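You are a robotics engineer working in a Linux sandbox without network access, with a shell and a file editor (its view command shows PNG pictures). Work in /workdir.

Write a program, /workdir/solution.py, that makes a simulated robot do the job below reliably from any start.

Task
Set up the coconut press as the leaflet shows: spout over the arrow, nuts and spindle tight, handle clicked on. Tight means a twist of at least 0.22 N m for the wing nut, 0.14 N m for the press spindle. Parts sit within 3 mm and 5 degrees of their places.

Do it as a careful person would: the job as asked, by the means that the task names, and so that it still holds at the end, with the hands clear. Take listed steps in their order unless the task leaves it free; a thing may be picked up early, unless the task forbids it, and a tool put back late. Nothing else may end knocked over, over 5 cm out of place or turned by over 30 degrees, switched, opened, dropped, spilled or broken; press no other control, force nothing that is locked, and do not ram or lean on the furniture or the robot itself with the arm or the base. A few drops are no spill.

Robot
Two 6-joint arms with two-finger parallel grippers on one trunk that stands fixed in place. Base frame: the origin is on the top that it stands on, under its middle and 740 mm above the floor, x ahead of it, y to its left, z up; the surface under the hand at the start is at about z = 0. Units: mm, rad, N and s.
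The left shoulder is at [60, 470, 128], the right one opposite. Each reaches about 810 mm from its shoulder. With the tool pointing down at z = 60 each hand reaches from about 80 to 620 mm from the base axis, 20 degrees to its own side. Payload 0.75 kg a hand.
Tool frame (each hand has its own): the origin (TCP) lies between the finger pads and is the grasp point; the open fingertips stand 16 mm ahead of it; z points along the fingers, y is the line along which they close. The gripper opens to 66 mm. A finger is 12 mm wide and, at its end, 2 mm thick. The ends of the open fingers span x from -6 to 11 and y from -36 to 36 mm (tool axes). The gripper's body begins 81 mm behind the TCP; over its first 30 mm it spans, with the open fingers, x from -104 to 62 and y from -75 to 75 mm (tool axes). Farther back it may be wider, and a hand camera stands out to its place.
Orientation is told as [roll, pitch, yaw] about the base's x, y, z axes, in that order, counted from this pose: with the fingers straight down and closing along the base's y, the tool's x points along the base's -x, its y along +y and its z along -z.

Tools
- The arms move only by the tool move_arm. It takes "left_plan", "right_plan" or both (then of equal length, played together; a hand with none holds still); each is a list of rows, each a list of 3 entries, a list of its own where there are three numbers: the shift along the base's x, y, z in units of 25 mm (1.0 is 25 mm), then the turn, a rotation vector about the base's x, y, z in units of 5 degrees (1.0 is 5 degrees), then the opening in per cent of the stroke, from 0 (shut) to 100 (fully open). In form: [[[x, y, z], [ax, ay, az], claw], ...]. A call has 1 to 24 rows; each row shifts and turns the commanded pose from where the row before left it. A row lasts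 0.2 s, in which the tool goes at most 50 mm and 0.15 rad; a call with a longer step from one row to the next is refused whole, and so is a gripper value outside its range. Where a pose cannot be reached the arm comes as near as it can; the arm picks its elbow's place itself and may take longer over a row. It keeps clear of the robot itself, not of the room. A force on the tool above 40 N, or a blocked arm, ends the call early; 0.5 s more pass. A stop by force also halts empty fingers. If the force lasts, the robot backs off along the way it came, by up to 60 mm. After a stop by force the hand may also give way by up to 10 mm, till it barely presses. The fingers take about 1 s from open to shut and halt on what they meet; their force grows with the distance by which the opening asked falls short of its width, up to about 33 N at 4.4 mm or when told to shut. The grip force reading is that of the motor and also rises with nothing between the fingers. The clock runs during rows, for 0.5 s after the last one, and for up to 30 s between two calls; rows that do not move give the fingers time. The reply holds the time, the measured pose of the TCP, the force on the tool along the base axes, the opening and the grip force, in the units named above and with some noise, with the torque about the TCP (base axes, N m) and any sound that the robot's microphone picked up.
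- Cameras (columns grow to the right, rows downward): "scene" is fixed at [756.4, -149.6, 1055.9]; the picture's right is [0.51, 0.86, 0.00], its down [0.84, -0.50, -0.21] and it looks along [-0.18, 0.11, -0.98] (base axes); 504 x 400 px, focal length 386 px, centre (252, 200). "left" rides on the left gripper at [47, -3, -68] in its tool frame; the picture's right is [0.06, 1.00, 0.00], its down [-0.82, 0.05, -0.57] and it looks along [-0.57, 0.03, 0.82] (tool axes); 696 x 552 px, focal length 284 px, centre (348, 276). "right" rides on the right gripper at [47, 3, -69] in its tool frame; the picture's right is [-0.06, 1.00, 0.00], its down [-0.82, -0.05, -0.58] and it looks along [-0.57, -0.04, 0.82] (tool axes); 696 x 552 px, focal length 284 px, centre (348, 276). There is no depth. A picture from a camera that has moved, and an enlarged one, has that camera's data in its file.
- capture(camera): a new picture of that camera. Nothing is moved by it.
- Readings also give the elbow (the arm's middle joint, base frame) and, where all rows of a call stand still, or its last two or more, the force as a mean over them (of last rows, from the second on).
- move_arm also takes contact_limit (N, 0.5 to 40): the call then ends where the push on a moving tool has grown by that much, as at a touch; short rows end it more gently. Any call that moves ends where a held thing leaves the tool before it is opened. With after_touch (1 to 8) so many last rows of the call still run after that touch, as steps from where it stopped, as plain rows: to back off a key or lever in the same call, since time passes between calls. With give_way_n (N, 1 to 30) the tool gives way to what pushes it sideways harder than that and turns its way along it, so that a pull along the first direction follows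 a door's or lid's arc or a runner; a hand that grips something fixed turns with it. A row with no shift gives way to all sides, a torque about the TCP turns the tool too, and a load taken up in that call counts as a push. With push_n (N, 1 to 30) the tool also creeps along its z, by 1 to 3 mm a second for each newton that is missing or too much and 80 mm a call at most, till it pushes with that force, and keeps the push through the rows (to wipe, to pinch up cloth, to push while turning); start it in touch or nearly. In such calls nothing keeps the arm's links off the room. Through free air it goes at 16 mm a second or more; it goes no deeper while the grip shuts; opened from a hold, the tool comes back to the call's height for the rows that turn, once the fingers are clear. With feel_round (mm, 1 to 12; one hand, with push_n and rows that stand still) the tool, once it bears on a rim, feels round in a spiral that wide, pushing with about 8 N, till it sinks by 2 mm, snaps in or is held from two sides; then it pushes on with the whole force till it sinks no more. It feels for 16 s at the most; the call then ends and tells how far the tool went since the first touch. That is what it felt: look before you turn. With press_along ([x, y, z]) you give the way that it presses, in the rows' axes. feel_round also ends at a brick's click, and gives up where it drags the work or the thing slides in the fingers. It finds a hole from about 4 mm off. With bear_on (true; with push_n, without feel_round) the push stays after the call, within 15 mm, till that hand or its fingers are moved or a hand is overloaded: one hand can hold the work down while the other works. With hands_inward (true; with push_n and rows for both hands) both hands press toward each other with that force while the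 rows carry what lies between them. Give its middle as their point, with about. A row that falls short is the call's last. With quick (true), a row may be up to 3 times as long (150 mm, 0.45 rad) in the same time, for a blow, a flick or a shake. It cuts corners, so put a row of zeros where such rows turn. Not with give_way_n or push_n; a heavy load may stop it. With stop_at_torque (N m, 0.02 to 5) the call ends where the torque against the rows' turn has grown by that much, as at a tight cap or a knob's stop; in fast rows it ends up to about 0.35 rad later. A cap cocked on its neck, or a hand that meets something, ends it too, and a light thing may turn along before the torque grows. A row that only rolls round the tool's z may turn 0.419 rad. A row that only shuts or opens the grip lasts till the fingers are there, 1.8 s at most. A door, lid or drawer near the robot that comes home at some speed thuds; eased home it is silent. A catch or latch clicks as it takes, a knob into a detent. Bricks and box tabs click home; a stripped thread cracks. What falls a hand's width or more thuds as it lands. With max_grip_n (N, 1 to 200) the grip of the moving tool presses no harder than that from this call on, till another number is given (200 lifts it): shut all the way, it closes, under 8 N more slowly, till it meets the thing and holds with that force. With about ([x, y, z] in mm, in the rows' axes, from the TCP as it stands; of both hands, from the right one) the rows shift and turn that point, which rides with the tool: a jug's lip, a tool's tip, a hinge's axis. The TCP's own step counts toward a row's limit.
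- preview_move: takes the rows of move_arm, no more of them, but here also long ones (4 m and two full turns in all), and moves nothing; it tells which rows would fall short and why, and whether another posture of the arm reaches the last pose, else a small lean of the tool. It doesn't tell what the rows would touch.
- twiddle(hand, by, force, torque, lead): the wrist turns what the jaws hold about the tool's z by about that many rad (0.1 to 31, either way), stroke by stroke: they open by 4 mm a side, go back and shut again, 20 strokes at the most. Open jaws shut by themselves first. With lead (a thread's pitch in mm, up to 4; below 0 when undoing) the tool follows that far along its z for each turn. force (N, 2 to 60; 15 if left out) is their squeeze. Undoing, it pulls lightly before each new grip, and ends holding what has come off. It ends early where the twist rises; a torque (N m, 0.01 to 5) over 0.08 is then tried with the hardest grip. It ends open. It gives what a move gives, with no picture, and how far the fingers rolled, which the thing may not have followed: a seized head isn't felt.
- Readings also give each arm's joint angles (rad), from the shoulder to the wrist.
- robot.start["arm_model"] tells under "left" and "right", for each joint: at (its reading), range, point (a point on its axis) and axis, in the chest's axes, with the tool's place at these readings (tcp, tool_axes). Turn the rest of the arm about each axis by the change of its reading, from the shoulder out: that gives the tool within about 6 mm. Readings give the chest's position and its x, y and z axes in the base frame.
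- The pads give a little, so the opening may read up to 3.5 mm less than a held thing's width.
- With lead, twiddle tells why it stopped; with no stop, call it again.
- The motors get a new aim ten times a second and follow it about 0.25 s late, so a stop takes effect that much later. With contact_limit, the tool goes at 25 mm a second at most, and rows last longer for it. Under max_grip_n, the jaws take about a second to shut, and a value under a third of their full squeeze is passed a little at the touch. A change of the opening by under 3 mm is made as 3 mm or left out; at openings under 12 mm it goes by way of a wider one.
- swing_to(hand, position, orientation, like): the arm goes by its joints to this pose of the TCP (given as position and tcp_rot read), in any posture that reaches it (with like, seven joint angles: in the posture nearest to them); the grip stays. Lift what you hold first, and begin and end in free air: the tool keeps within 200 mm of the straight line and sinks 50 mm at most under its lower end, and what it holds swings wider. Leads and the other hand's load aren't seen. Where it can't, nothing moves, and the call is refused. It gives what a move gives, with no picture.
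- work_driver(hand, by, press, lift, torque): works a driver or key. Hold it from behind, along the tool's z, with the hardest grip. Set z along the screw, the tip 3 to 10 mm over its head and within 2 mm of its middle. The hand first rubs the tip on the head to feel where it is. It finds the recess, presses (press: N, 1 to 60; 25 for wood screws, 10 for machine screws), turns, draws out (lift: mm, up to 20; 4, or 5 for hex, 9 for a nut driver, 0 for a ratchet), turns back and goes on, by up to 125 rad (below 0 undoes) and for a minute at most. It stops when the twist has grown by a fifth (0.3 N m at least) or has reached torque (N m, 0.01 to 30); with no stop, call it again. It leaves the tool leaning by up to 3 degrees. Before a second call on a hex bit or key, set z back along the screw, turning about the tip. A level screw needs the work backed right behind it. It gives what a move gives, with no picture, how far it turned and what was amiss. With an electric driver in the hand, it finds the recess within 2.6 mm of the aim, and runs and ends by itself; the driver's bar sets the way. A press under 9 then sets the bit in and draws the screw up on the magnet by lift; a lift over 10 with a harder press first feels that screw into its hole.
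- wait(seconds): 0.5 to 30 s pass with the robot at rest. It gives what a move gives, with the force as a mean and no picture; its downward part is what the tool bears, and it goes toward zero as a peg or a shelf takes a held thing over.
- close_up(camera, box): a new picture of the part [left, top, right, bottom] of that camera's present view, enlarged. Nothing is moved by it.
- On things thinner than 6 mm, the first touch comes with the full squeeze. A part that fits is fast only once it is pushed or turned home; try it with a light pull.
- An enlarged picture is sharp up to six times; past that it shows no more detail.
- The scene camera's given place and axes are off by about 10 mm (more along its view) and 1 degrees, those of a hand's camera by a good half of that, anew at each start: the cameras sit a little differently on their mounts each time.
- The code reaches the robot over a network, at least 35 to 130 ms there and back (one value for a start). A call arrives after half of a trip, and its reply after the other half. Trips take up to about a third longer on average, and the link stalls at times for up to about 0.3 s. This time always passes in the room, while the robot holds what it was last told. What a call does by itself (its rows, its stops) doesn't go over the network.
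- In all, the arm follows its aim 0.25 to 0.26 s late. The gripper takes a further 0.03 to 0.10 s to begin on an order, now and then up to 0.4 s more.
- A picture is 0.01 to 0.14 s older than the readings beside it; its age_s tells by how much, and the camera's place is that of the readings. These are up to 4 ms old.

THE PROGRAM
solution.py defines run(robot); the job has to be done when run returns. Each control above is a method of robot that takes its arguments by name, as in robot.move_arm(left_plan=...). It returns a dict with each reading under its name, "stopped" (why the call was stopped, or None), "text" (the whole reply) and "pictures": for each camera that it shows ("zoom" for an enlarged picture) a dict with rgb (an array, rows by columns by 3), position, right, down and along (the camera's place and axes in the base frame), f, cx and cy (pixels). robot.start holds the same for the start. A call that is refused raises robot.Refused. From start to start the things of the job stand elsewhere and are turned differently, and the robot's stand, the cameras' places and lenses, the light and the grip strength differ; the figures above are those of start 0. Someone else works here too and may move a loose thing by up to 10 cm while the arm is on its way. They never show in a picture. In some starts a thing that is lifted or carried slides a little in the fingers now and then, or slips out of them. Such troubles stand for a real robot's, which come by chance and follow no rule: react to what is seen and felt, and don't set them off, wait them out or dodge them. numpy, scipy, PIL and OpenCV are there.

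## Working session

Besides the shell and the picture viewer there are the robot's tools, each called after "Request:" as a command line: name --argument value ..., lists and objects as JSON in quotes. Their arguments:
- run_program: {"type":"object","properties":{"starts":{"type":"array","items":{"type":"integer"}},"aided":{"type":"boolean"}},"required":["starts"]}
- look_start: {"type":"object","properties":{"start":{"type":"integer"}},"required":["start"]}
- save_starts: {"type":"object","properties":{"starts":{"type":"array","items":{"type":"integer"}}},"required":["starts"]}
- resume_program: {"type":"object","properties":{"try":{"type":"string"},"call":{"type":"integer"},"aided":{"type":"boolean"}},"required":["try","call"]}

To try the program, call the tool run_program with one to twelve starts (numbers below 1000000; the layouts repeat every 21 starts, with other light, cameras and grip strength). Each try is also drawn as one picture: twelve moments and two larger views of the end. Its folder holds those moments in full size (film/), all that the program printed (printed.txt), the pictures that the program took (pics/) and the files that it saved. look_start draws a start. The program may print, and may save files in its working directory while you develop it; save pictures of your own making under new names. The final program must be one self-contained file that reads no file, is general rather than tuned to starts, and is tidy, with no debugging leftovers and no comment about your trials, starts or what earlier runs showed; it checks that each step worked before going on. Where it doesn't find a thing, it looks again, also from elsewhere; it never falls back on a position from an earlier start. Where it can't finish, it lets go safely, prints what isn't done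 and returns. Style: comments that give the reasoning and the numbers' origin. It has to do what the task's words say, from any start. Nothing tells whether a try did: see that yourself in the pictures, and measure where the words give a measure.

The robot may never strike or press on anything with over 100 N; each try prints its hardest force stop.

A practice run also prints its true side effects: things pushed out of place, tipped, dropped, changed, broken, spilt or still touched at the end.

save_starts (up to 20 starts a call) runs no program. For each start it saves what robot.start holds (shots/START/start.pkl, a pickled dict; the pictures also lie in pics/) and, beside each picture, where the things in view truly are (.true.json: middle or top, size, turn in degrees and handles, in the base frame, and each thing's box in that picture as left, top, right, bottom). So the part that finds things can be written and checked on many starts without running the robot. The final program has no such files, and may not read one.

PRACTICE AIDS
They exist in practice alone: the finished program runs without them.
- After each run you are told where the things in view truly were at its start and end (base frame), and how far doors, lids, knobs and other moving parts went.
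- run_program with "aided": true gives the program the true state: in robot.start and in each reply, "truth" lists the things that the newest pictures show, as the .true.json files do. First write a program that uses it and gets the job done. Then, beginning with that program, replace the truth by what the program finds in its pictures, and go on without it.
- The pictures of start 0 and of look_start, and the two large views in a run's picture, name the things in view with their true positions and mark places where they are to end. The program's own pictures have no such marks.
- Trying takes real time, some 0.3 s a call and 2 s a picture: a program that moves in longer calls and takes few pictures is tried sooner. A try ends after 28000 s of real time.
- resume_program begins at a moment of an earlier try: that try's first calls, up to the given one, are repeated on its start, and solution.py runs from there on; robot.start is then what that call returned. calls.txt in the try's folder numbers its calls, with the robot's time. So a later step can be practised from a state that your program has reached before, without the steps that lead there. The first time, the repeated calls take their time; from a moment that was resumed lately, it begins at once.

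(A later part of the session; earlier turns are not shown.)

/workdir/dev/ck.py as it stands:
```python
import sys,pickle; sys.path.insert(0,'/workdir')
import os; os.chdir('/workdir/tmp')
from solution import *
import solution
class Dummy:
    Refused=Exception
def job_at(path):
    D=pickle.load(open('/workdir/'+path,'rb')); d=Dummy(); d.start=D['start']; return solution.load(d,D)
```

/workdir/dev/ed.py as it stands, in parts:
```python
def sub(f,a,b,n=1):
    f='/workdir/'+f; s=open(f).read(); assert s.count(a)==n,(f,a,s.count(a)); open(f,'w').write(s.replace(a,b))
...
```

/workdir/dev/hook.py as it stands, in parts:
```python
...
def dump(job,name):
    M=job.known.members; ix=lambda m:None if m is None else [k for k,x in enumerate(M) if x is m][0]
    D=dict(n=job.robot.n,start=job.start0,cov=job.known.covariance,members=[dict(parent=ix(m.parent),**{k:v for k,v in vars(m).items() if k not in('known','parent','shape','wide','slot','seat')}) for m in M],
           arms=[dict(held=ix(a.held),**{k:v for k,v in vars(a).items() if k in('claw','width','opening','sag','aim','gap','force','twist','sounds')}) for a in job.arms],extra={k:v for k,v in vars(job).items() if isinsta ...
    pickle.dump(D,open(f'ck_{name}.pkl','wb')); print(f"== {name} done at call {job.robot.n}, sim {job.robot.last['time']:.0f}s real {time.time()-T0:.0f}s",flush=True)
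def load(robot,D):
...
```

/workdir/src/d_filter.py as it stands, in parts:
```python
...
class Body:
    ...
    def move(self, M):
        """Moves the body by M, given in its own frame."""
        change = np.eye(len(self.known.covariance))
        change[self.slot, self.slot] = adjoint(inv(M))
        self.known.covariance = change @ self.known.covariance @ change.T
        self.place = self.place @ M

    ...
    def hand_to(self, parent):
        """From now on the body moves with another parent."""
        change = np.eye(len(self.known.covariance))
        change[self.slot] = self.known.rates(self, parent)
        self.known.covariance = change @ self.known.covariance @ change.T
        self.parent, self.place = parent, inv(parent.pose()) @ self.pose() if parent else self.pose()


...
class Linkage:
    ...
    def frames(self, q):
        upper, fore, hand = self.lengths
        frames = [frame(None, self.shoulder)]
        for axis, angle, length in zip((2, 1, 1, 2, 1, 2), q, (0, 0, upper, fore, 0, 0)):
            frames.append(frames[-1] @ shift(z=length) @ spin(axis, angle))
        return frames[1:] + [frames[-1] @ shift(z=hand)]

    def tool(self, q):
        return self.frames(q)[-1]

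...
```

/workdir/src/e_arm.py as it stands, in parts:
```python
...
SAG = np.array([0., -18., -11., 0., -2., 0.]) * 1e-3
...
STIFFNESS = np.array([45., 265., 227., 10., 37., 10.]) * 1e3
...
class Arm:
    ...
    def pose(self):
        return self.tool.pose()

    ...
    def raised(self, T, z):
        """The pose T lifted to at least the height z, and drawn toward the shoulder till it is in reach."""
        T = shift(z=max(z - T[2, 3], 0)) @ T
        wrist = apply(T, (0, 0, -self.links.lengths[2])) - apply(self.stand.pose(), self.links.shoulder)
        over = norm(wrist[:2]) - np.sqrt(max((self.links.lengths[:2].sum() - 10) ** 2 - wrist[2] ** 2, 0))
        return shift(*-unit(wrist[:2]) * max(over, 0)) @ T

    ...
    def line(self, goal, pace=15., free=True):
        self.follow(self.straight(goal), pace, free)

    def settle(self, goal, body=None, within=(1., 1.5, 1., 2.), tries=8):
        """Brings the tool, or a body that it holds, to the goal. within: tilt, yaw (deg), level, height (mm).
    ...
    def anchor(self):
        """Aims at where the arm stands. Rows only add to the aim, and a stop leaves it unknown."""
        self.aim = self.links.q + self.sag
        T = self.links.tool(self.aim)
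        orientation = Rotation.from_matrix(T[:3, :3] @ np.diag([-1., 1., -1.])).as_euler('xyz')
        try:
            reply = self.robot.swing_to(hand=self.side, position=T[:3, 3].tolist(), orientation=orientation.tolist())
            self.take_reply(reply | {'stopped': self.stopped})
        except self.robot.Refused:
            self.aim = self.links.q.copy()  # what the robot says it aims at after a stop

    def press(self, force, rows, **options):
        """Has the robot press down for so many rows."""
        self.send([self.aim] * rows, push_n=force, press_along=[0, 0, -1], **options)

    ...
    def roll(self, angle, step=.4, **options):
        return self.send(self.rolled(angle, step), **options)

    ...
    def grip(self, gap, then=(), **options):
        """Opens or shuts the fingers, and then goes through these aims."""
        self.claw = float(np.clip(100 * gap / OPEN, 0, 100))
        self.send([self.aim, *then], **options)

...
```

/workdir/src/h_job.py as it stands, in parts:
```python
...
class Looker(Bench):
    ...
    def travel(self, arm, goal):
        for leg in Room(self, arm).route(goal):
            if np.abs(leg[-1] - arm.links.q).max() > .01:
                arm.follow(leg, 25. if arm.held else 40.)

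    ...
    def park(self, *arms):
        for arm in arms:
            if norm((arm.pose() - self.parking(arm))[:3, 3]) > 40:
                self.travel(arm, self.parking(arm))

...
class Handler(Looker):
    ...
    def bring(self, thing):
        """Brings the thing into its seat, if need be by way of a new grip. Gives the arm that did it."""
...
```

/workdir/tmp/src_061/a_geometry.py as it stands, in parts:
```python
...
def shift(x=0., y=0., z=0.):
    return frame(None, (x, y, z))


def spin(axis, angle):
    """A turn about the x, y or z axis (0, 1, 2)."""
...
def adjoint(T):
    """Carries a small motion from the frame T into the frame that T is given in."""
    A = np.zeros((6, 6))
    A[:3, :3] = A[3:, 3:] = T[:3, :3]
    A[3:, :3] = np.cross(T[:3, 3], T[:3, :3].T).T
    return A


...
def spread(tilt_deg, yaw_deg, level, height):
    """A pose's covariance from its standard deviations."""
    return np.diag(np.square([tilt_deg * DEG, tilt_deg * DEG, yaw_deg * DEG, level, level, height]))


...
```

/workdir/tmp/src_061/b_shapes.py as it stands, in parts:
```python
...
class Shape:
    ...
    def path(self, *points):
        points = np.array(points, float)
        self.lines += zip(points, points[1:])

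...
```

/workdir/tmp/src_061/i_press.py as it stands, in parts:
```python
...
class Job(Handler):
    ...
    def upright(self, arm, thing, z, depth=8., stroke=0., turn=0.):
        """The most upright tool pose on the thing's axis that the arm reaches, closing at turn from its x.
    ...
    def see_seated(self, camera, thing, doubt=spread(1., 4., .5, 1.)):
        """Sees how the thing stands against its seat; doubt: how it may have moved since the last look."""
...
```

```bash
cd /workdir && cat > dev/jl.py <<'E'
import sys; sys.path.insert(0,'/workdir/dev')
from ck import *
np.set_printoptions(precision=1,linewidth=220)
j=job_at('runs/062_start48/ck_5beam.pkl')
def tau(a,r):
    Fs=a.links.frames(r['q']); S=np.array([adjoint(F)[:,ax] for F,ax in zip(Fs,(2,1,1,2,1,2))]).T
    p=Fs[-1][:3,3]; f=np.array(r['f']); return S.T@np.r_[np.array(r['t'])*1e3+np.cross(p,f),f]
if __name__=='__main__':
  L=pickle.load(open('/workdir/runs/'+sys.argv[1]+'/jlog.pkl','rb'))
  for r in L:
    if int(sys.argv[2])<=r['n']<=int(sys.argv[3]):
        a=getattr(j,r['side']); t=tau(a,r)/STIFFNESS*1e3; d=(r['aim']-r['q'])*1e3
        print(r['n'],r['side'][0],r['kind'][0][:2],r['kind'][1],'z %.1f'%a.links.tool(r['q'])[2,3],'aim-q',d[:5],'tau/K',t[:5],'sum',(d+t)[:5],'sag',r['sag'][:5]*1e3)
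E
python dev/jl.py 063_start48 398 445
```

```text
398 l mo 1 z 186.9 aim-q [  0.8 -23.6 -14.9  -2.7   2. ] tau/K [-5.   1.  -0.7 -3.9 -7.5] sum [ -4.2 -22.6 -15.6  -6.5  -5.5] sag [  0.8 -25.5 -11.6  -2.7  -1.5]
399 l mo 5 z 229.7 aim-q [  1.5 -39.1 -10.2  -2.2  -5.5] tau/K [-11.9   3.7   0.9 -15.1  -8.2] sum [-10.4 -35.3  -9.3 -17.3 -13.6] sag [  0.8 -25.5 -11.6  -2.7  -1.5]
401 l mo 20 z 264.7 aim-q [ 0.  -9.5 -7.6 -0.8  3.7] tau/K [  1.1  -0.2  -3.7   0.8 -14.4] sum [  1.1  -9.7 -11.3  -0.  -10.7] sag [  0.8 -25.2  -7.1  -2.7  -6.4]
402 l mo 1 z 256.0 aim-q [ -7.3   0.5 -19.8  -3.7   0.5] tau/K [ 0.3  1.   5.6 14.1 15. ] sum [ -7.    1.4 -14.1  10.4  15.4] sag [ -4.3  -5.2 -11.   -3.5  -1.4]
403 r mo 1 z 256.5 aim-q [18.2 -4.9  3.6  5.1 -3.5] tau/K [-1.9 -1.6 -1.9 -2.2  3.9] sum [16.3 -6.5  1.7  2.9  0.4] sag [ 14.  -14.9  -0.7   0.2  -2.6]
404 r mo 21 z 207.4 aim-q [  7.5  19.4 -58.2   0.5  16.4] tau/K [ -3.1   2.7   6.6 -12.8  34.2] sum [  4.4  22.1 -51.6 -12.3  50.6] sag [ 14.  -14.9  -0.7   0.2  -2.6]
405 r mo 1 z 206.4 aim-q [  1.7  14.3 -47.    4.9  10.9] tau/K [ 6.8  2.7  6.8 18.2 35.6] sum [  8.4  17.  -40.3  23.   46.5] sag [  4.9  -0.6 -20.7   0.2   8.6]
406 r sw 0 z 207.6 aim-q [  7.5 -13.6  -7.    0.3  -4.7] tau/K [-3.3  4.2  7.9 -6.8 38.1] sum [ 4.2 -9.4  0.9 -6.5 33.4] sag [  7.2  -0.  -35.6   0.2   8.1]
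408 r mo 3 z 178.9 aim-q [  4.1 -41.    7.9   5.8 -10.7] tau/K [-11.1  -3.1  -8.1 -21.1 -39.7] sum [ -7.  -44.1  -0.1 -15.3 -50.4] sag [  7.2  -0.  -35.6   0.2   8.1]
409 r mo 1 z 182.6 aim-q [ -6.9 -34.2  -5.    2.   -3.1] tau/K [-0.9  1.3 -0.4 -4.8 -8.9] sum [ -7.9 -32.9  -5.3  -2.7 -12. ] sag [  0.5 -18.9 -15.6   2.   -2.9]
410 r mo 1 z 183.4 aim-q [ -6.9 -34.3  -2.1   1.9 -10.3] tau/K [7.3 1.7 1.5 9.2 2.2] sum [  0.3 -32.6  -0.6  11.1  -8.1] sag [ -0.2 -19.8 -11.7   2.   -2.9]
411 r mo 1 z 183.4 aim-q [ -0.2 -12.3  -5.9   2.2  -3.4] tau/K [-21.9 -12.1 -10.6 -36.9 -15. ] sum [-22.  -24.4 -16.5 -34.7 -18.4] sag [ -0.2 -19.8 -11.7   2.   -2.9]
412 r mo 11 z 183.1 aim-q [  2.9 -12.2  -7.2  -0.7  -3.6] tau/K [-3.  -0.9  2.5 -4.7 15.3] sum [ -0.1 -13.1  -4.8  -5.4  11.7] sag [ -0.2 -19.8 -11.7   2.   -2.9]
413 r mo 9 z 181.5 aim-q [  3.3 -12.5 -12.    1.8   3.7] tau/K [ 4.8 -1.  -1.4 14.  -4.1] sum [  8.1 -13.5 -13.4  15.9  -0.3] sag [ -0.2 -19.8 -11.7   2.   -2.9]
415 r mo 1 z 181.6 aim-q [ -0.5 -20.7  -2.5   5.9  -6.6] tau/K [-0.4 -0.7 -0.4 -0.9  1. ] sum [ -0.9 -21.4  -2.9   5.   -5.6] sag [ -0.2 -19.8 -11.7   2.   -2.9]
416 r mo 1 z 181.4 aim-q [ -0.8 -20.3  -3.9   6.   -9.7] tau/K [ -6.  -11.8  -9.3  -5.   -6.9] sum [ -6.8 -32.1 -13.2   1.  -16.6] sag [ -0.2 -19.8  -8.8   2.6  -2.9]
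417 r mo 1 z 181.4 aim-q [ -0.3 -12.   -3.6   2.2  -3.2] tau/K [-15.1  -9.9  -4.7 -17.3  11.8] sum [-15.4 -21.8  -8.3 -15.    8.6] sag [ -0.2 -19.8  -8.8   2.6  -2.9]
418 r mo 13 z 181.0 aim-q [  2.4 -11.5  -5.8  -1.7  -1.6] tau/K [-12.9  -3.   -1.2 -24.1  -0.5] sum [-10.5 -14.5  -7.  -25.8  -2.1] sag [ -0.2 -19.8  -8.8   2.6  -2.9]
419 r mo 9 z 179.2 aim-q [  2.9 -15.7  -4.6   1.9  -3.3] tau/K [-0.2  2.   2.5  1.2  6.5] sum [  2.6 -13.7  -2.1   3.1   3.1] sag [ -0.2 -19.8  -8.8   2.6  -2.9]
420 r mo 1 z 179.3 aim-q [  0.2 -17.8 -21.8   4.    2.8] tau/K [ -6.2   0.9   2.9 -12.8  14.4] sum [ -6.  -16.9 -19.   -8.8  17.2] sag [ -0.2 -19.8  -8.8   2.6  -2.9]
421 r mo 1 z 180.6 aim-q [ -0.2 -21.9 -10.2   4.1  -9.7] tau/K [ -2.3  -0.2   6.7 -12.5  41.2] sum [ -2.4 -22.2  -3.5  -8.4  31.5] sag [ -0.2 -19.8 -14.4   1.5  -2.9]
422 r mo 13 z 179.8 aim-q [  3.1 -20.4 -15.6   0.8  -5.7] tau/K [ 1.4 -3.1  2.1  4.2 25.2] sum [  4.5 -23.5 -13.5   5.   19.5] sag [ -0.2 -19.8 -14.4   1.5  -2.9]
423 r mo 9 z 180.4 aim-q [  3.8 -24.   -7.2  -1.6  -0.1] tau/K [ -9.6   0.9  -2.1 -13.3 -17.5] sum [ -5.8 -23.2  -9.3 -14.9 -17.6] sag [ -0.2 -19.8 -14.4   1.5  -2.9]
424 r mo 1 z 180.3 aim-q [ -0.6 -18.4 -17.4   2.2   8. ] tau/K [9.  2.8 3.4 8.5 9.4] sum [  8.3 -15.6 -14.   10.7  17.4] sag [ -0.2 -19.8 -14.4   1.5  -2.9]
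425 r mo 1 z 180.4 aim-q [  1.  -19.4 -14.8  -3.6   3.9] tau/K [-4.1  0.3 -0.9 -1.3 -7.3] sum [ -3.2 -19.1 -15.7  -4.9  -3.4] sag [ -0.2 -19.8 -14.4  -0.1   2.6]
426 r mo 1 z 180.3 aim-q [  4.4 -19.6 -14.9  -1.8  -1.4] tau/K [-2.   2.8  2.7 -5.8  7.3] sum [  2.4 -16.8 -12.2  -7.5   5.9] sag [ -0.2 -19.8 -14.4  -0.4   1.4]
427 r mo 1 z 180.3 aim-q [  3.7 -18.5 -16.8   0.3  -2.6] tau/K [ 4.5 -0.6  3.2  5.9 22.8] sum [  8.3 -19.1 -13.6   6.1  20.2] sag [ -1.5 -19.8 -14.4   0.7   1.5]
428 r mo 13 z 180.2 aim-q [  6.6 -20.7 -13.3   0.7  -3.9] tau/K [-11.3   0.2   4.  -11.9  21.7] sum [ -4.7 -20.4  -9.3 -11.2  17.8] sag [ -1.5 -19.8 -14.4   0.7   1.5]
429 r mo 9 z 180.6 aim-q [  5.8 -20.  -13.2   0.   -2.7] tau/K [-5.1  2.5  3.8 -4.4 13.7] sum [  0.8 -17.5  -9.4  -4.3  11. ] sag [ -1.5 -19.8 -14.4   0.7   1.5]
431 r mo 1 z 180.6 aim-q [ -1.  -20.8  -3.2   1.   -4.9] tau/K [ 2.3  0.9  2.8  4.  14. ] sum [  1.3 -19.9  -0.4   5.    9.1] sag [ -1.5 -19.8 -14.4   0.7   1.5]
432 r mo 1 z 180.8 aim-q [ -1.6 -20.6  -2.9   2.1 -10.3] tau/K [ 2.4 -2.9 -2.   5.3  1. ] sum [  0.8 -23.5  -4.9   7.5  -9.4] sag [ -1.5 -19.8 -10.    0.7  -0.9]
433 r mo 13 z 180.3 aim-q [ -0.7 -16.7 -11.4  -2.   -2.8] tau/K [10.9 -4.8 -2.8 30.3  3. ] sum [ 10.2 -21.6 -14.3  28.3   0.2] sag [ -1.5 -19.8 -10.    0.7  -0.9]
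434 r mo 9 z 180.2 aim-q [ -0.5 -15.9 -13.1   2.5   2.2] tau/K [-0.2  0.6  0.5  4.7  0.7] sum [ -0.7 -15.3 -12.6   7.2   2.9] sag [ -1.5 -19.8 -10.    0.7  -0.9]
435 r mo 1 z 180.2 aim-q [  0.2 -18.3  -8.9   0.7  -4.6] tau/K [ -9.2  -3.8   3.5 -16.9  35. ] sum [ -8.9 -22.2  -5.4 -16.1  30.4] sag [ -1.5 -19.8 -10.    0.7  -0.9]
436 r mo 13 z 179.5 aim-q [ -1.2 -16.9 -13.9  -3.2  -0.1] tau/K [11.8 -0.5  1.6 31.3 11.4] sum [ 10.7 -17.4 -12.3  28.2  11.2] sag [ -1.5 -19.8 -10.    0.7  -0.9]
437 r mo 9 z 180.9 aim-q [ -0.3 -16.2 -10.4  -0.6  -4.2] tau/K [ -7.8   2.3   5.6 -14.6  27.2] sum [ -8.1 -13.9  -4.7 -15.2  22.9] sag [ -1.5 -19.8 -10.    0.7  -0.9]
438 r mo 1 z 181.0 aim-q [ -1.3 -21.    6.5   0.3 -11.3] tau/K [  5.2  -2.2  -3.2   9.3 -10.6] sum [  3.9 -23.2   3.2   9.6 -21.9] sag [ -1.5 -19.8 -10.    0.7  -0.9]
439 r mo 1 z 179.2 aim-q [ -1.8 -19.1   5.1  -0.7  -6.8] tau/K [ 6.1 -0.6 -1.3 16.6 -6.1] sum [  4.2 -19.6   3.8  15.9 -13. ] sag [ -1.5 -19.8  -2.   -1.7  -6.1]
440 r mo 1 z 177.9 aim-q [ -1.4 -20.    2.2  -0.6 -10.1] tau/K [  0.8 -10.2  -8.2  -1.4  -7.9] sum [ -0.6 -30.2  -6.   -2.  -18. ] sag [ -1.5 -19.8  -0.5   1.1  -4.5]
441 r mo 13 z 177.0 aim-q [ -2.1 -18.7  -3.   -2.6  -7.1] tau/K [ 8.5 -0.1 -0.2 22.4 -2.2] sum [  6.4 -18.9  -3.2  19.8  -9.2] sag [ -1.5 -19.8  -0.5   1.1  -4.5]
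442 r mo 9 z 175.5 aim-q [ -2.2 -17.5 -10.2   1.7   3. ] tau/K [-1.4 -2.6 -3.1 -1.6 -8.7] sum [ -3.6 -20.1 -13.3   0.2  -5.7] sag [ -1.5 -19.8  -0.5   1.1  -4.5]
443 r mo 1 z 175.8 aim-q [ -1.  -20.5 -10.4   1.3  -1.6] tau/K [ 4.1  1.6  3.1  0.8 12. ] sum [  3.1 -18.9  -7.3   2.1  10.4] sag [ -1.5 -19.8  -0.5   1.1  -4.5]
444 r mo 1 z 176.3 aim-q [ -1.7 -18.9 -14.6  -0.9  -3.5] tau/K [-3.3  1.7  4.3 -9.1 20. ] sum [ -5.  -17.1 -10.3 -10.   16.4] sag [ -1.5 -19.8  -3.9  -0.8  -4.5]
445 r mo 1 z 176.3 aim-q [ -1.2 -18.4 -15.4  -1.9  -3.2] tau/K [-19.7  -1.2   3.1 -37.   24. ] sum [-20.9 -19.5 -12.4 -39.   20.8] sag [ -1.5 -19.8  -7.9  -0.8  -4.5]
```

View /workdir/runs/062_start48/o0480.jpg

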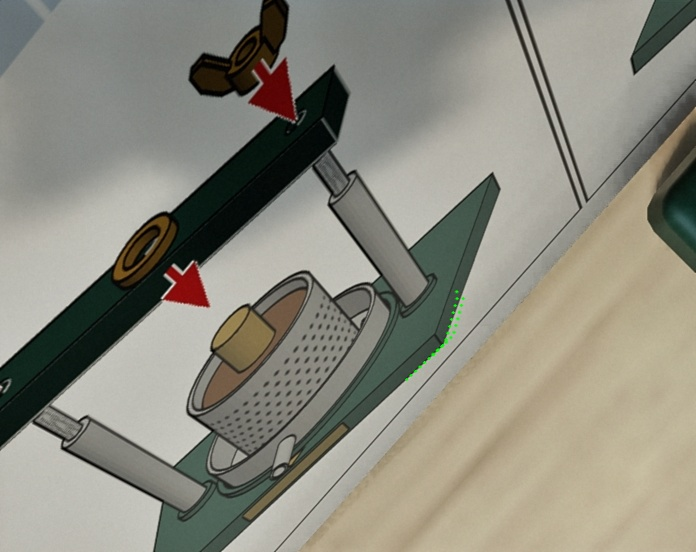

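```bash
cd /workdir && cat > /tmp/b.py <<'E'
import re,glob,numpy as np
np.set_printoptions(precision=1,suppress=True,linewidth=200)
A={'wing nut':[], 'spindle':[]}
for f in sorted(glob.glob('runs/0[46][023]_*/printed.txt')):
    t=open(f).read()
    for blk in re.split(r'\n\[\d+\] take ',t)[1:]:
        for name in A:
            if blk.startswith(name):
                v=re.findall(r'SEATED %s tilt (\S+) yaw \S+ off (\S+) h (\S+)'%name,blk)
                if len(v)>=3: A[name].append((f[5:-12],np.array(v,float)))
for name,l in A.items():
    print(name,len(l))
    for k in range(3): print(k,np.percentile([v[k] for _,v in l],[0,10,50,90,97,100],axis=0).T.tolist())
    print('later',np.percentile(np.vstack([v[3:] for _,v in l]),[50,90,99,100],axis=0).T)
    for n,v in l:
        if v[2,2]>v[1,2]-.15 or v[2,1]>1 or v[2,0]>1.5: print('  ',n,v[:4].tolist())
E
python /tmp/b.py | sed -E 's/(\.[0-9])[0-9]+/\1/g'; cat src/c_vision.py | sed -n 40,163p
```

```text
wing nut 74
0 [[0.0, 0.1, 0.3, 0.8, 1.2, 1.4], [0.0, 0.1, 0.3, 0.6, 0.9, 1.2], [5.9, 7.2, 7.6, 8.0, 8.2, 8.7]]
1 [[0.0, 0.1, 0.2, 0.4, 0.4, 0.5], [0.0, 0.1, 0.2, 0.6, 0.7, 0.9], [6.9, 7.2, 7.7, 8.2, 8.4, 8.5]]
2 [[0.0, 0.1, 0.3, 0.5, 0.6, 3.8], [0.0, 0.1, 0.2, 0.4, 0.6, 3.0], [6.2, 6.6, 7.0, 7.4, 7.7, 8.3]]
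later [[0.4 0.8 1.2 1.4]
 [0.2 0.4 0.6 0.8]
 [0.5 5.1 5.5 5.8]]
   040_start18 [[0.4, 0.0, 7.5], [0.3, 0.1, 7.3], [0.3, 0.1, 7.3], [0.2, 0.1, 5.4]]
   062_start48 [[0.6, 0.5, 7.8], [0.3, 0.4, 7.2], [3.8, 3.0, 8.3]]
   062_start49 [[0.6, 0.5, 7.4], [0.2, 0.3, 6.9], [0.5, 0.2, 7.0], [0.5, 0.2, 5.4]]
spindle 35
0 [[0.1, 0.2, 0.3, 0.7, 0.7, 1.6], [0.1, 0.2, 0.4, 0.8, 1.0, 1.3], [10.4, 11.1, 11.5, 12.1, 12.3, 12.3]]
1 [[0.1, 0.2, 0.4, 0.6, 1.1, 1.7], [0.0, 0.2, 0.3, 0.6, 0.8, 1.4], [10.4, 10.8, 11.3, 11.9, 12.0, 12.2]]
2 [[0.1, 0.2, 0.4, 0.7, 1.2, 1.7], [0.1, 0.2, 0.3, 0.5, 0.5, 1.0], [9.9, 10.1, 10.8, 11.0, 11.3, 11.4]]
later [[0.6 0.9 1.3 2.1]
 [0.4 0.6 0.7 0.9]
 [1.8 8.4 9.  9.2]]
   040_start17 [[0.3, 0.4, 11.3], [0.3, 0.3, 10.9], [0.1, 0.4, 10.8], [0.3, 0.4, 8.5]]
   042_start24 [[0.2, 0.4, 11.6], [0.4, 0.0, 10.8], [0.3, 0.2, 11.0], [0.5, 0.2, 8.6]]
   043_start27 [[1.6, 1.3, 11.6], [1.7, 1.4, 11.5], [1.7, 1.0, 11.0], [1.4, 0.9, 8.8]]
   062_start49 [[0.1, 0.5, 11.7], [0.3, 0.2, 10.9], [0.3, 0.3, 11.4], [0.5, 0.4, 9.0]]

    def nearest_edges(self, uv, normal, reach):
        """For each point the way along its normal to the likeliest edge, and that edge's clearness."""
        s = np.arange(-int(reach) - 2, int(reach) + 3, dtype=np.float32)
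        at = (uv[:, None] + s[None, :, None] * normal[:, None]).astype(np.float32)
        gx, gy = (cv2.remap(g, at[..., 0], at[..., 1], cv2.INTER_CUBIC)
                  for g in self.gradients(1. if reach < 6 else 1.5))
        nx, ny = normal[:, 0, None, None], normal[:, 1, None, None]
        # An edge counts only where it runs within 30 degrees of the expected one.
        g = np.sqrt(np.maximum(((gx * nx + gy * ny) ** 2 - 3 * (gy * nx - gx * ny) ** 2).sum(2), 0))
        mid = g[:, 1:-1]
        clear = (mid >= g[:, :-2]) * (mid > g[:, 2:]) * mid ** 2 / (mid ** 2 + .08 ** 2)
        k = (clear * mid ** .25 * np.exp(-.5 * (s[1:-1] / (.6 * reach)) ** 2)).argmax(1)
        rows = np.arange(len(uv))
        a, b, c = g[rows, k], g[rows, k + 1], g[rows, k + 2]
        return s[k + 1] + np.clip(.5 * (a - c) / np.minimum(a - 2 * b + c, -1e-9), -.5, .5), clear[rows, k]

    def best_shift(self, uv, normal, reach, cell):
        """The shift of up to reach pixels that lays an outline best on the edges, and the match."""
        r = int(reach / cell) + 1
        field = np.pad(self.directions(cell), ((r + 1, r + 1), (r + 1, r + 1), (0, 0)))
        total = np.zeros((2 * r + 1, 2 * r + 1), np.float32)
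        for (u, v), want in zip(np.round(uv / cell).astype(int) + 1, doubled(normal)):
            total += field[v:v + 2 * r + 1, u:u + 2 * r + 1] @ want
        v, u = np.unravel_index(total.argmax(), total.shape)
        return np.array([u - r, v - r]) * cell, total[v, u] / (len(uv) + 10)


class Matcher:
    """Fits one shape to one picture. Poses are those of the shape in the camera's frame."""

    def __init__(self, picture, shape, screens=()):
        self.picture, self.shape, self.screens = picture, shape, screens

    def visible(self, T, pixels):
        """The edge points in view, about pixels apart: own frame, place and normal in the picture."""
        pic, eye = self.picture, inv(T)[:3, 3]
        P, tangent = self.shape.outline(eye, max(pixels * norm(eye) / pic.f, .3))
        C = apply(T, P)
        uv = pic.project(C)
        normal = unit((pic.project(C + .05 * tangent @ T[:3, :3].T) - uv)[:, ::-1] * (1, -1))
        seen = (C[:, 2] > 10) & (uv > 3).all(1) & (uv < pic.size - 4).all(1) & ~self.shape.hides(P, eye)
        for shape, place, skin in self.screens:
            seen[seen] = ~shape.hides(apply(inv(place), C[seen]), inv(place)[:3, 3], skin)
        return P[seen], uv[seen], normal[seen]

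    def rates(self, T, P, way):
        """How many pixels each point moves along its way, per small motion of the shape."""
        C = apply(T, P)
        g = np.c_[way, -(way * C[:, :2]).sum(1) / C[:, 2]] * self.picture.f / C[:, 2:] @ T[:3, :3]
        return np.c_[np.cross(P, g), g]

    def match(self, T):
        """For each point of the outline at T, how well the picture's edge there runs along it; 1 at best."""
        _, uv, normal = self.visible(T, 3)
        at = np.vstack([uv / 2, (0, 0)]).astype(np.float32)  # remap refuses an empty list
        directions = cv2.remap(self.picture.directions(2), at[None], None, cv2.INTER_LINEAR)[0, :-1]
        return (directions * doubled(normal)).sum(1)

    def slide(self, T, doubt, reach, cell):
        """T moved by the best shift in the picture, in the way that its covariance makes likeliest."""
        P, uv, normal = self.visible(T, 2.5 * cell)
        if len(P) < 8:
            return 0., T
        step, match = self.picture.best_shift(uv, normal, reach, cell)
        J = np.array([self.rates(T, P, np.tile(way, (len(P), 1))).mean(0) for way in np.eye(2)])
        return match, T @ motion(doubt @ J.T @ np.linalg.solve(J @ doubt @ J.T + 1e-3 * np.eye(2), step))

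    def fit(self, T, expected, doubt, reach):
        """Draws T onto the edges. Gives the share of the outline found, the pose and its information."""
        prior = np.linalg.inv(doubt + 1e-10 * np.eye(6))
        for reach in np.maximum(reach * .7 ** np.arange(7), 3):
            P, uv, normal = self.visible(T, 4)
            if len(P) < 12:
                return 0., T, np.zeros((6, 6))
            # The shapes are true to about 0.2 mm, the edges to about a pixel.
            noise = np.hypot(1., .2 * self.picture.f / np.median(apply(T, P)[:, 2]))
            off, clear = self.picture.nearest_edges(uv, normal, max(reach, 2 * noise))
            J, x = self.rates(T, P, normal), np.zeros(6)
            for scale in (.6, .6, .3, .3, .3):
                miss = (off - J @ x) / max(scale * reach, noise)
                weight = clear / (1 + miss ** 2) ** 2 / (2 * noise) ** 2
                information = J.T @ (J * weight[:, None])
                x = np.linalg.solve(information + prior, J.T @ (weight * off) + prior @ numbers(inv(T) @ expected))
            T = T @ motion(x)
        # Points that crowd together, as on a ring seen edge-on, count as one.
        count = 1 / KDTree(uv).query_ball_point(uv, 2., return_length=True)
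        return count @ (clear * np.exp(-.5 * ((off - J @ x) / noise) ** 2)) / (count.sum() + 9), T, information

    def guesses(self, expected, doubt, P, normal):
        """A few poses whose edges run like the picture's: the best of random draws, bred from coarse to fine."""
        pic, random = self.picture, np.random.default_rng(0)
        J, prior = self.rates(expected, P, normal), np.linalg.inv(doubt + 1e-10 * np.eye(6))
        reach = np.sqrt(np.percentile(((J @ doubt) * J).sum(1), 90))
        best, brood, scatter = np.zeros((1, 6)), 6000, doubt
        for cell in [cell for cell in (12, 8, 8, 5, 5) if cell < reach / 1.5] + [3, 3, 2, 2]:
            steps = random.multivariate_normal(np.zeros(6), scatter, brood * len(best), check_valid='ignore')
            X = np.vstack([best, np.repeat(best, brood, 0) + steps])
            moved = P @ Rotation.from_rotvec(-X[:, :3]).as_matrix() + X[:, None, 3:]
            at = (pic.project(apply(expected, moved)) / cell).astype(np.float32)
            match = (cv2.remap(pic.directions(cell), at, None, cv2.INTER_LINEAR) * doubled(normal)).sum((1, 2))
            best = X[np.argsort(.01 * ((X @ prior) * X).sum(1) - match / (len(P) + 10))[:100]]
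            brood, scatter = 14, np.linalg.inv(2 * prior + J.T @ J / len(P) / (.4 * cell) ** 2)
        unlike = []
        for x in best:
            if all(norm(J @ (x - y)) > 3 * np.sqrt(len(P)) for y in unlike):
                unlike.append(x)
        return [expected @ motion(x) for x in unlike[:4]]

    def find(self, expected, doubt):
        """Like fit, from starting points that cover the doubt about the expected pose."""
        def worth(found):
            """A fit far from the expected pose may lie on the wrong edges, so it has to be that much better."""
            way = numbers(inv(expected) @ found[1])
            return found[0] - .015 * way @ np.linalg.solve(doubt + 1e-10 * np.eye(6), way)

        P, _, normal = self.visible(expected, 6)
        if len(P) < 8:
            return 0., expected, np.zeros((6, 6))
        some = slice(None, None, 1 + len(P) // 120)
        fits = [self.fit(T, expected, doubt, 7) for T in self.guesses(expected, doubt, P[some], normal[some])]
        return max([self.fit(expected, expected, doubt, 8), *fits], key=worth)
```

```bash
cd /workdir && grep -A22 "^def leaflet_shape" src/b_shapes.py; cat > tmp/e.py <<'E'
import sys; sys.path.insert(0,'/workdir/dev')
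from ed import *
f='src/e_arm.py'
sub(f,'''        """Aims at where the arm stands. Rows only add to the aim, and a stop leaves it unknown."""
        self.aim = self.links.q + self.sag
''','''        """Aims at where the arm stands. Rows only add to the aim, so it drifts, and a stop leaves it unknown."""
        self.sag, self.aim = SAG, self.links.q + SAG  # the mended sag holds that drift
''')
E
python tmp/e.py; cat > dev/r21.py <<'E'
VERBOSE=False
def script(j):
    t=j.nuts[0]; seat=t.seat; th=seat.thread; width=38
    for a in j.arms: a.anchor()
    arm=j.bring(t); j.see_seated(arm.camera,t); t.hand_to(seat.parent)
    arm=j.right; j.park(j.left); arm.grip(47,max_grip_n=200)
    j.travel(arm, arm.raised(j.upright(arm,t,th.grip,stroke=th.stroke)@shift(z=-30),0)); arm.anchor(); dump(j,'placed')
    def z(): return '%.1f'%(arm.pose()[2,3]-z0)
    for k in range(16):
        print('TRIAL',k)
        j.see_seated(arm.camera,t)
        T=j.upright(arm,t,th.grip,stroke=th.stroke); z0=T[2,3]
        arm.line(T,8.); arm.settle(T,within=(1.5,3.,1.2,1.5)); s=[z()]
        arm.grip(30); s+=[z()]
        start=arm.links.q[5]
        if k%2: arm.press(3,3); s+=['press',z()]
        arm.roll(th.stroke/2-arm.aim[5],.25,push_n=3); s+=[z()]
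        turned=arm.links.q[5]-start; t.move(spin(2,-turned)@shift(z=-th.pitch*turned/2/np.pi))
        print('   z',s,'turned %.2f'%turned,'gap',arm.gap)
        j.see_seated(arm.camera,t,spread(2.,4.,1.5,1.5))
        arm.grip(47); 
        j.see_seated(arm.camera,t)
        T=j.upright(arm,t,th.grip,stroke=-th.stroke+.6); arm.settle(T,within=(1.5,3.,1.2,1.5)); arm.grip(30)
        start=arm.links.q[5]; arm.roll(-turned-.2,.25,push_n=3); turned=arm.links.q[5]-start; t.move(spin(2,-turned)@shift(z=-th.pitch*turned/2/np.pi))
        arm.grip(47)
E
./mk.sh dev/r21.py runs/062_start48/ck_5beam.pkl
```

```text
def leaflet_shape():
    """An A3 sheet that leans back and faces -y; the origin is the middle of its lower edge.

    White on a pale table shows poorly, so the printed grid and the dark panel count as edges.
    """
    s = Shape()
    lean = spin(0, -28 * DEG)
    s.box((-210, 0, 0), (210, 3, 297), lean)
    frames = [(-210, 210, 0, 297), (-201, 201, 8, 268), (106, 196, 35, 97)]
    paths = [[(x0, z0), (x1, z0), (x1, z1), (x0, z1), (x0, z0)] for x0, x1, z0, z1 in frames]
    for path in paths + [[(-201, 139), (201, 139)]] + [[(x, 8), (x, 268)] for x in (-100, 0, 100)]:
        s.path(*apply(lean, [(x, 0, z) for x, z in path]))
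    return s


def finger_edges(gap):
    """Those edges of the fingers that the hand's own camera sees, in the tool frame."""
    s = Shape()
    y = gap / 2 - .3
    for side in (1, -1):
        s.path(*np.array([(-18.5, y + 4.7, -34), (-1, y, 16), (8.8, y, 16), (8.8, y + 1.6, 16),
                          (13.9, y + 11.2, -8)]) * (1, side, 1))
    return s
resume at call 364
2307 solution.py
```

Request:
resume_program --try "062_start48" --call 364 --aided true

```text
start 48: the program ran to its end; ended at 701 s after 128 calls; force stops 0; side effects: none; picture: runs/064_start48/film.png
truly, at the start (base frame, mm): coconut press base middle [509.0, 63.0, 80.0], turned 87.0 degrees; drip pan middle [613.0, -209.0, 23.0], turned 16.0 degrees; pierced basket middle [399.0, -360.0, 42.0], turned -67.0 degrees; grated coconut bundle middle [445.0, -175.0, 38.0], turned 90.0 degrees; pressing plate middle [612.0, -352.0, 28.0], turned 146.0 degrees; cross beam middle [659.0, 319.0, 41.0], turned 90.0 degrees; wing nut middle [579.0, 254.0, 40.0], turned 90.0 degrees; wing nut middle [579.0, 329.0, 40.0], turned 90.0 degrees; press spindle middle [498.0, 398.0, 49.0], turned 90.0 degrees; red press handle middle [479.0, 288.0, 37.0], turned 90.0 degrees; coconut press leaflet middle [192.0, 21.0, 133.0], turned 89.0 degrees; press parts board middle [530.0, -235.0, 5.0], turned 90.0 degrees; press parts rack middle [559.0, 339.0, 15.0], turned 90.0 degrees
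truly, at the end (base frame, mm): coconut press base middle [359.0, 25.0, 80.0], turned 90.0 degrees; drip pan middle [373.0, 25.0, 31.0], turned 90.0 degrees; pierced basket middle [358.0, 25.0, 57.0], turned -54.0 degrees; pressing plate middle [359.0, 25.0, 95.0], turned -171.0 degrees; cross beam middle [358.0, 25.0, 145.0], turned 90.0 degrees; wing nut middle [359.0, -47.0, 170.0], turned 83.0 degrees; wing nut middle [579.0, 329.0, 40.0], turned 90.0 degrees; press spindle middle [498.0, 398.0, 49.0], turned 90.0 degrees; red press handle middle [479.0, 288.0, 37.0], turned 90.0 degrees; coconut press leaflet middle [191.0, 21.0, 133.0], turned 89.0 degrees; press parts board middle [530.0, -235.0, 5.0], turned 90.0 degrees; press parts rack middle [559.0, 339.0, 15.0], turned 90.0 degrees
```

```bash
cd /workdir && cut -c1-170 runs/064_start48/printed.txt | grep -v "sees base" | sed -E 's/SEATED wing nut //; s/yaw 0.0 //; s/xy \[[^]]*\] //; s/ +/ /g' | head -110
```

```text
[366] take wing nut left lean 25/0 at [577.3 253.3 29. ]
 gap 36.8 32.7
 [384] l tilt 0.1 off 3.5 h 21.3 f [-4.2, 5.9, -2.3]
 [387] l tilt 0.2 off 0.8 h 14.1 f [1.0, -3.0, 0.5]
 [398] l tilt 0.4 off 0.9 h 8.0 f [1.0, -0.3, 0.0]
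 [401] left sees wing nut 0.83 n230 moved [ 0.2 0.1 10.3] [ 0.1 1.2 -1.2] err [-2.1 -1.1 -0.4] yaw 0.2 tilt 0.7/0
 [401] tilt 0.6 off 1.1 h 7.5 TRUE rel [ 0. -72. 170.] yaw -62.0 tilt 0
== placed done at call 407, sim 594s real 56s
TRIAL 0
 [408] tilt 0.2 off 0.8 h 8.0 TRUE rel [ 0. -72. 170.] yaw -62.0 tilt 0
 z ['-1.1', '0.1', '-1.9'] turned 2.64 gap 36.8
 [414] tilt 0.3 off 0.5 h 6.9 TRUE rel [ 0. -72. 169.] yaw -214.0 tilt 0
 [416] tilt 0.3 off 0.6 h 6.9 TRUE rel [ 0. -72. 169.] yaw -214.0 tilt 0
TRIAL 1
 [422] tilt 0.0 off 0.4 h 7.9 TRUE rel [ 0. -72. 170.] yaw -52.0 tilt 0
 [429] pressed 3 {}
 z ['0.6', '-1.5', 'press', '-1.4', '-2.4'] turned 2.80 gap 36.8
 [432] tilt 0.3 off 0.4 h 7.1 TRUE rel [ 0. -72. 169.] yaw -212.0 tilt 0
 [434] tilt 0.4 off 0.4 h 6.9 TRUE rel [ 0. -72. 169.] yaw -212.0 tilt 0
TRIAL 2
 [440] tilt 0.1 off 0.5 h 7.6 TRUE rel [ 0. -72. 170.] yaw -41.0 tilt 0
 z ['1.4', '1.2', '0.3'] turned 2.99 gap 36.8
 [452] tilt 0.3 off 0.4 h 6.8 TRUE rel [ 0. -72. 169.] yaw -213.0 tilt 0
 [454] tilt 0.4 off 0.4 h 6.9 TRUE rel [ 0. -72. 169.] yaw -212.0 tilt 0
TRIAL 3
 [460] tilt 0.1 off 0.3 h 7.6 TRUE rel [ 0. -72. 170.] yaw -30.0 tilt 0
 [465] pressed 3 {}
 z ['0.1', '0.2', 'press', '0.2', '-0.9'] turned 3.18 gap 36.8
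 [468] tilt 0.2 off 0.3 h 6.9 TRUE rel [ 0. -72. 169.] yaw -212.0 tilt 0
 [470] tilt 0.4 off 0.5 h 6.7 TRUE rel [ 0. -72. 169.] yaw -212.0 tilt 0
TRIAL 4
 [475] tilt 0.2 off 0.4 h 7.5 TRUE rel [ 0. -72. 170.] yaw -18.0 tilt 0
 z ['-0.6', '-0.9', '-2.5'] turned 3.38 gap 36.8
 [483] tilt 0.4 off 0.4 h 6.8 TRUE rel [ 0. -72. 169.] yaw -212.0 tilt 0
 [485] tilt 0.4 off 0.4 h 6.8 TRUE rel [ 0. -72. 169.] yaw -212.0 tilt 0
TRIAL 5
 [490] tilt 0.2 off 0.5 h 7.5 TRUE rel [ 0. -72. 170.] yaw -7.0 tilt 0
 [491] OUT OF REACH
Traceback (most recent call last):
 File "solution.py", line 2270, in run
 try: script(job)
 ~~~~~~^^^^^
 File "solution.py", line 2295, in script
 arm.line(T,8.); arm.settle(T,within=(1.5,3.,1.2,1.5)); s=[z()]
 ~~~~~~~~^^^^^^
 File "solution.py", line 881, in line
 self.follow(self.straight(goal), pace, free)
 ~~~~~~~~~~~^^^^^^^^^^^^^^^^^^^^^^^^^^^^^^^^^
 File "solution.py", line 868, in follow
 raise Trouble(f'the {self.side} arm was {self.stopped}')
<run_path>.Trouble: the right arm was out of reach
== fail done at call 492, sim 701s real 220s
 
```

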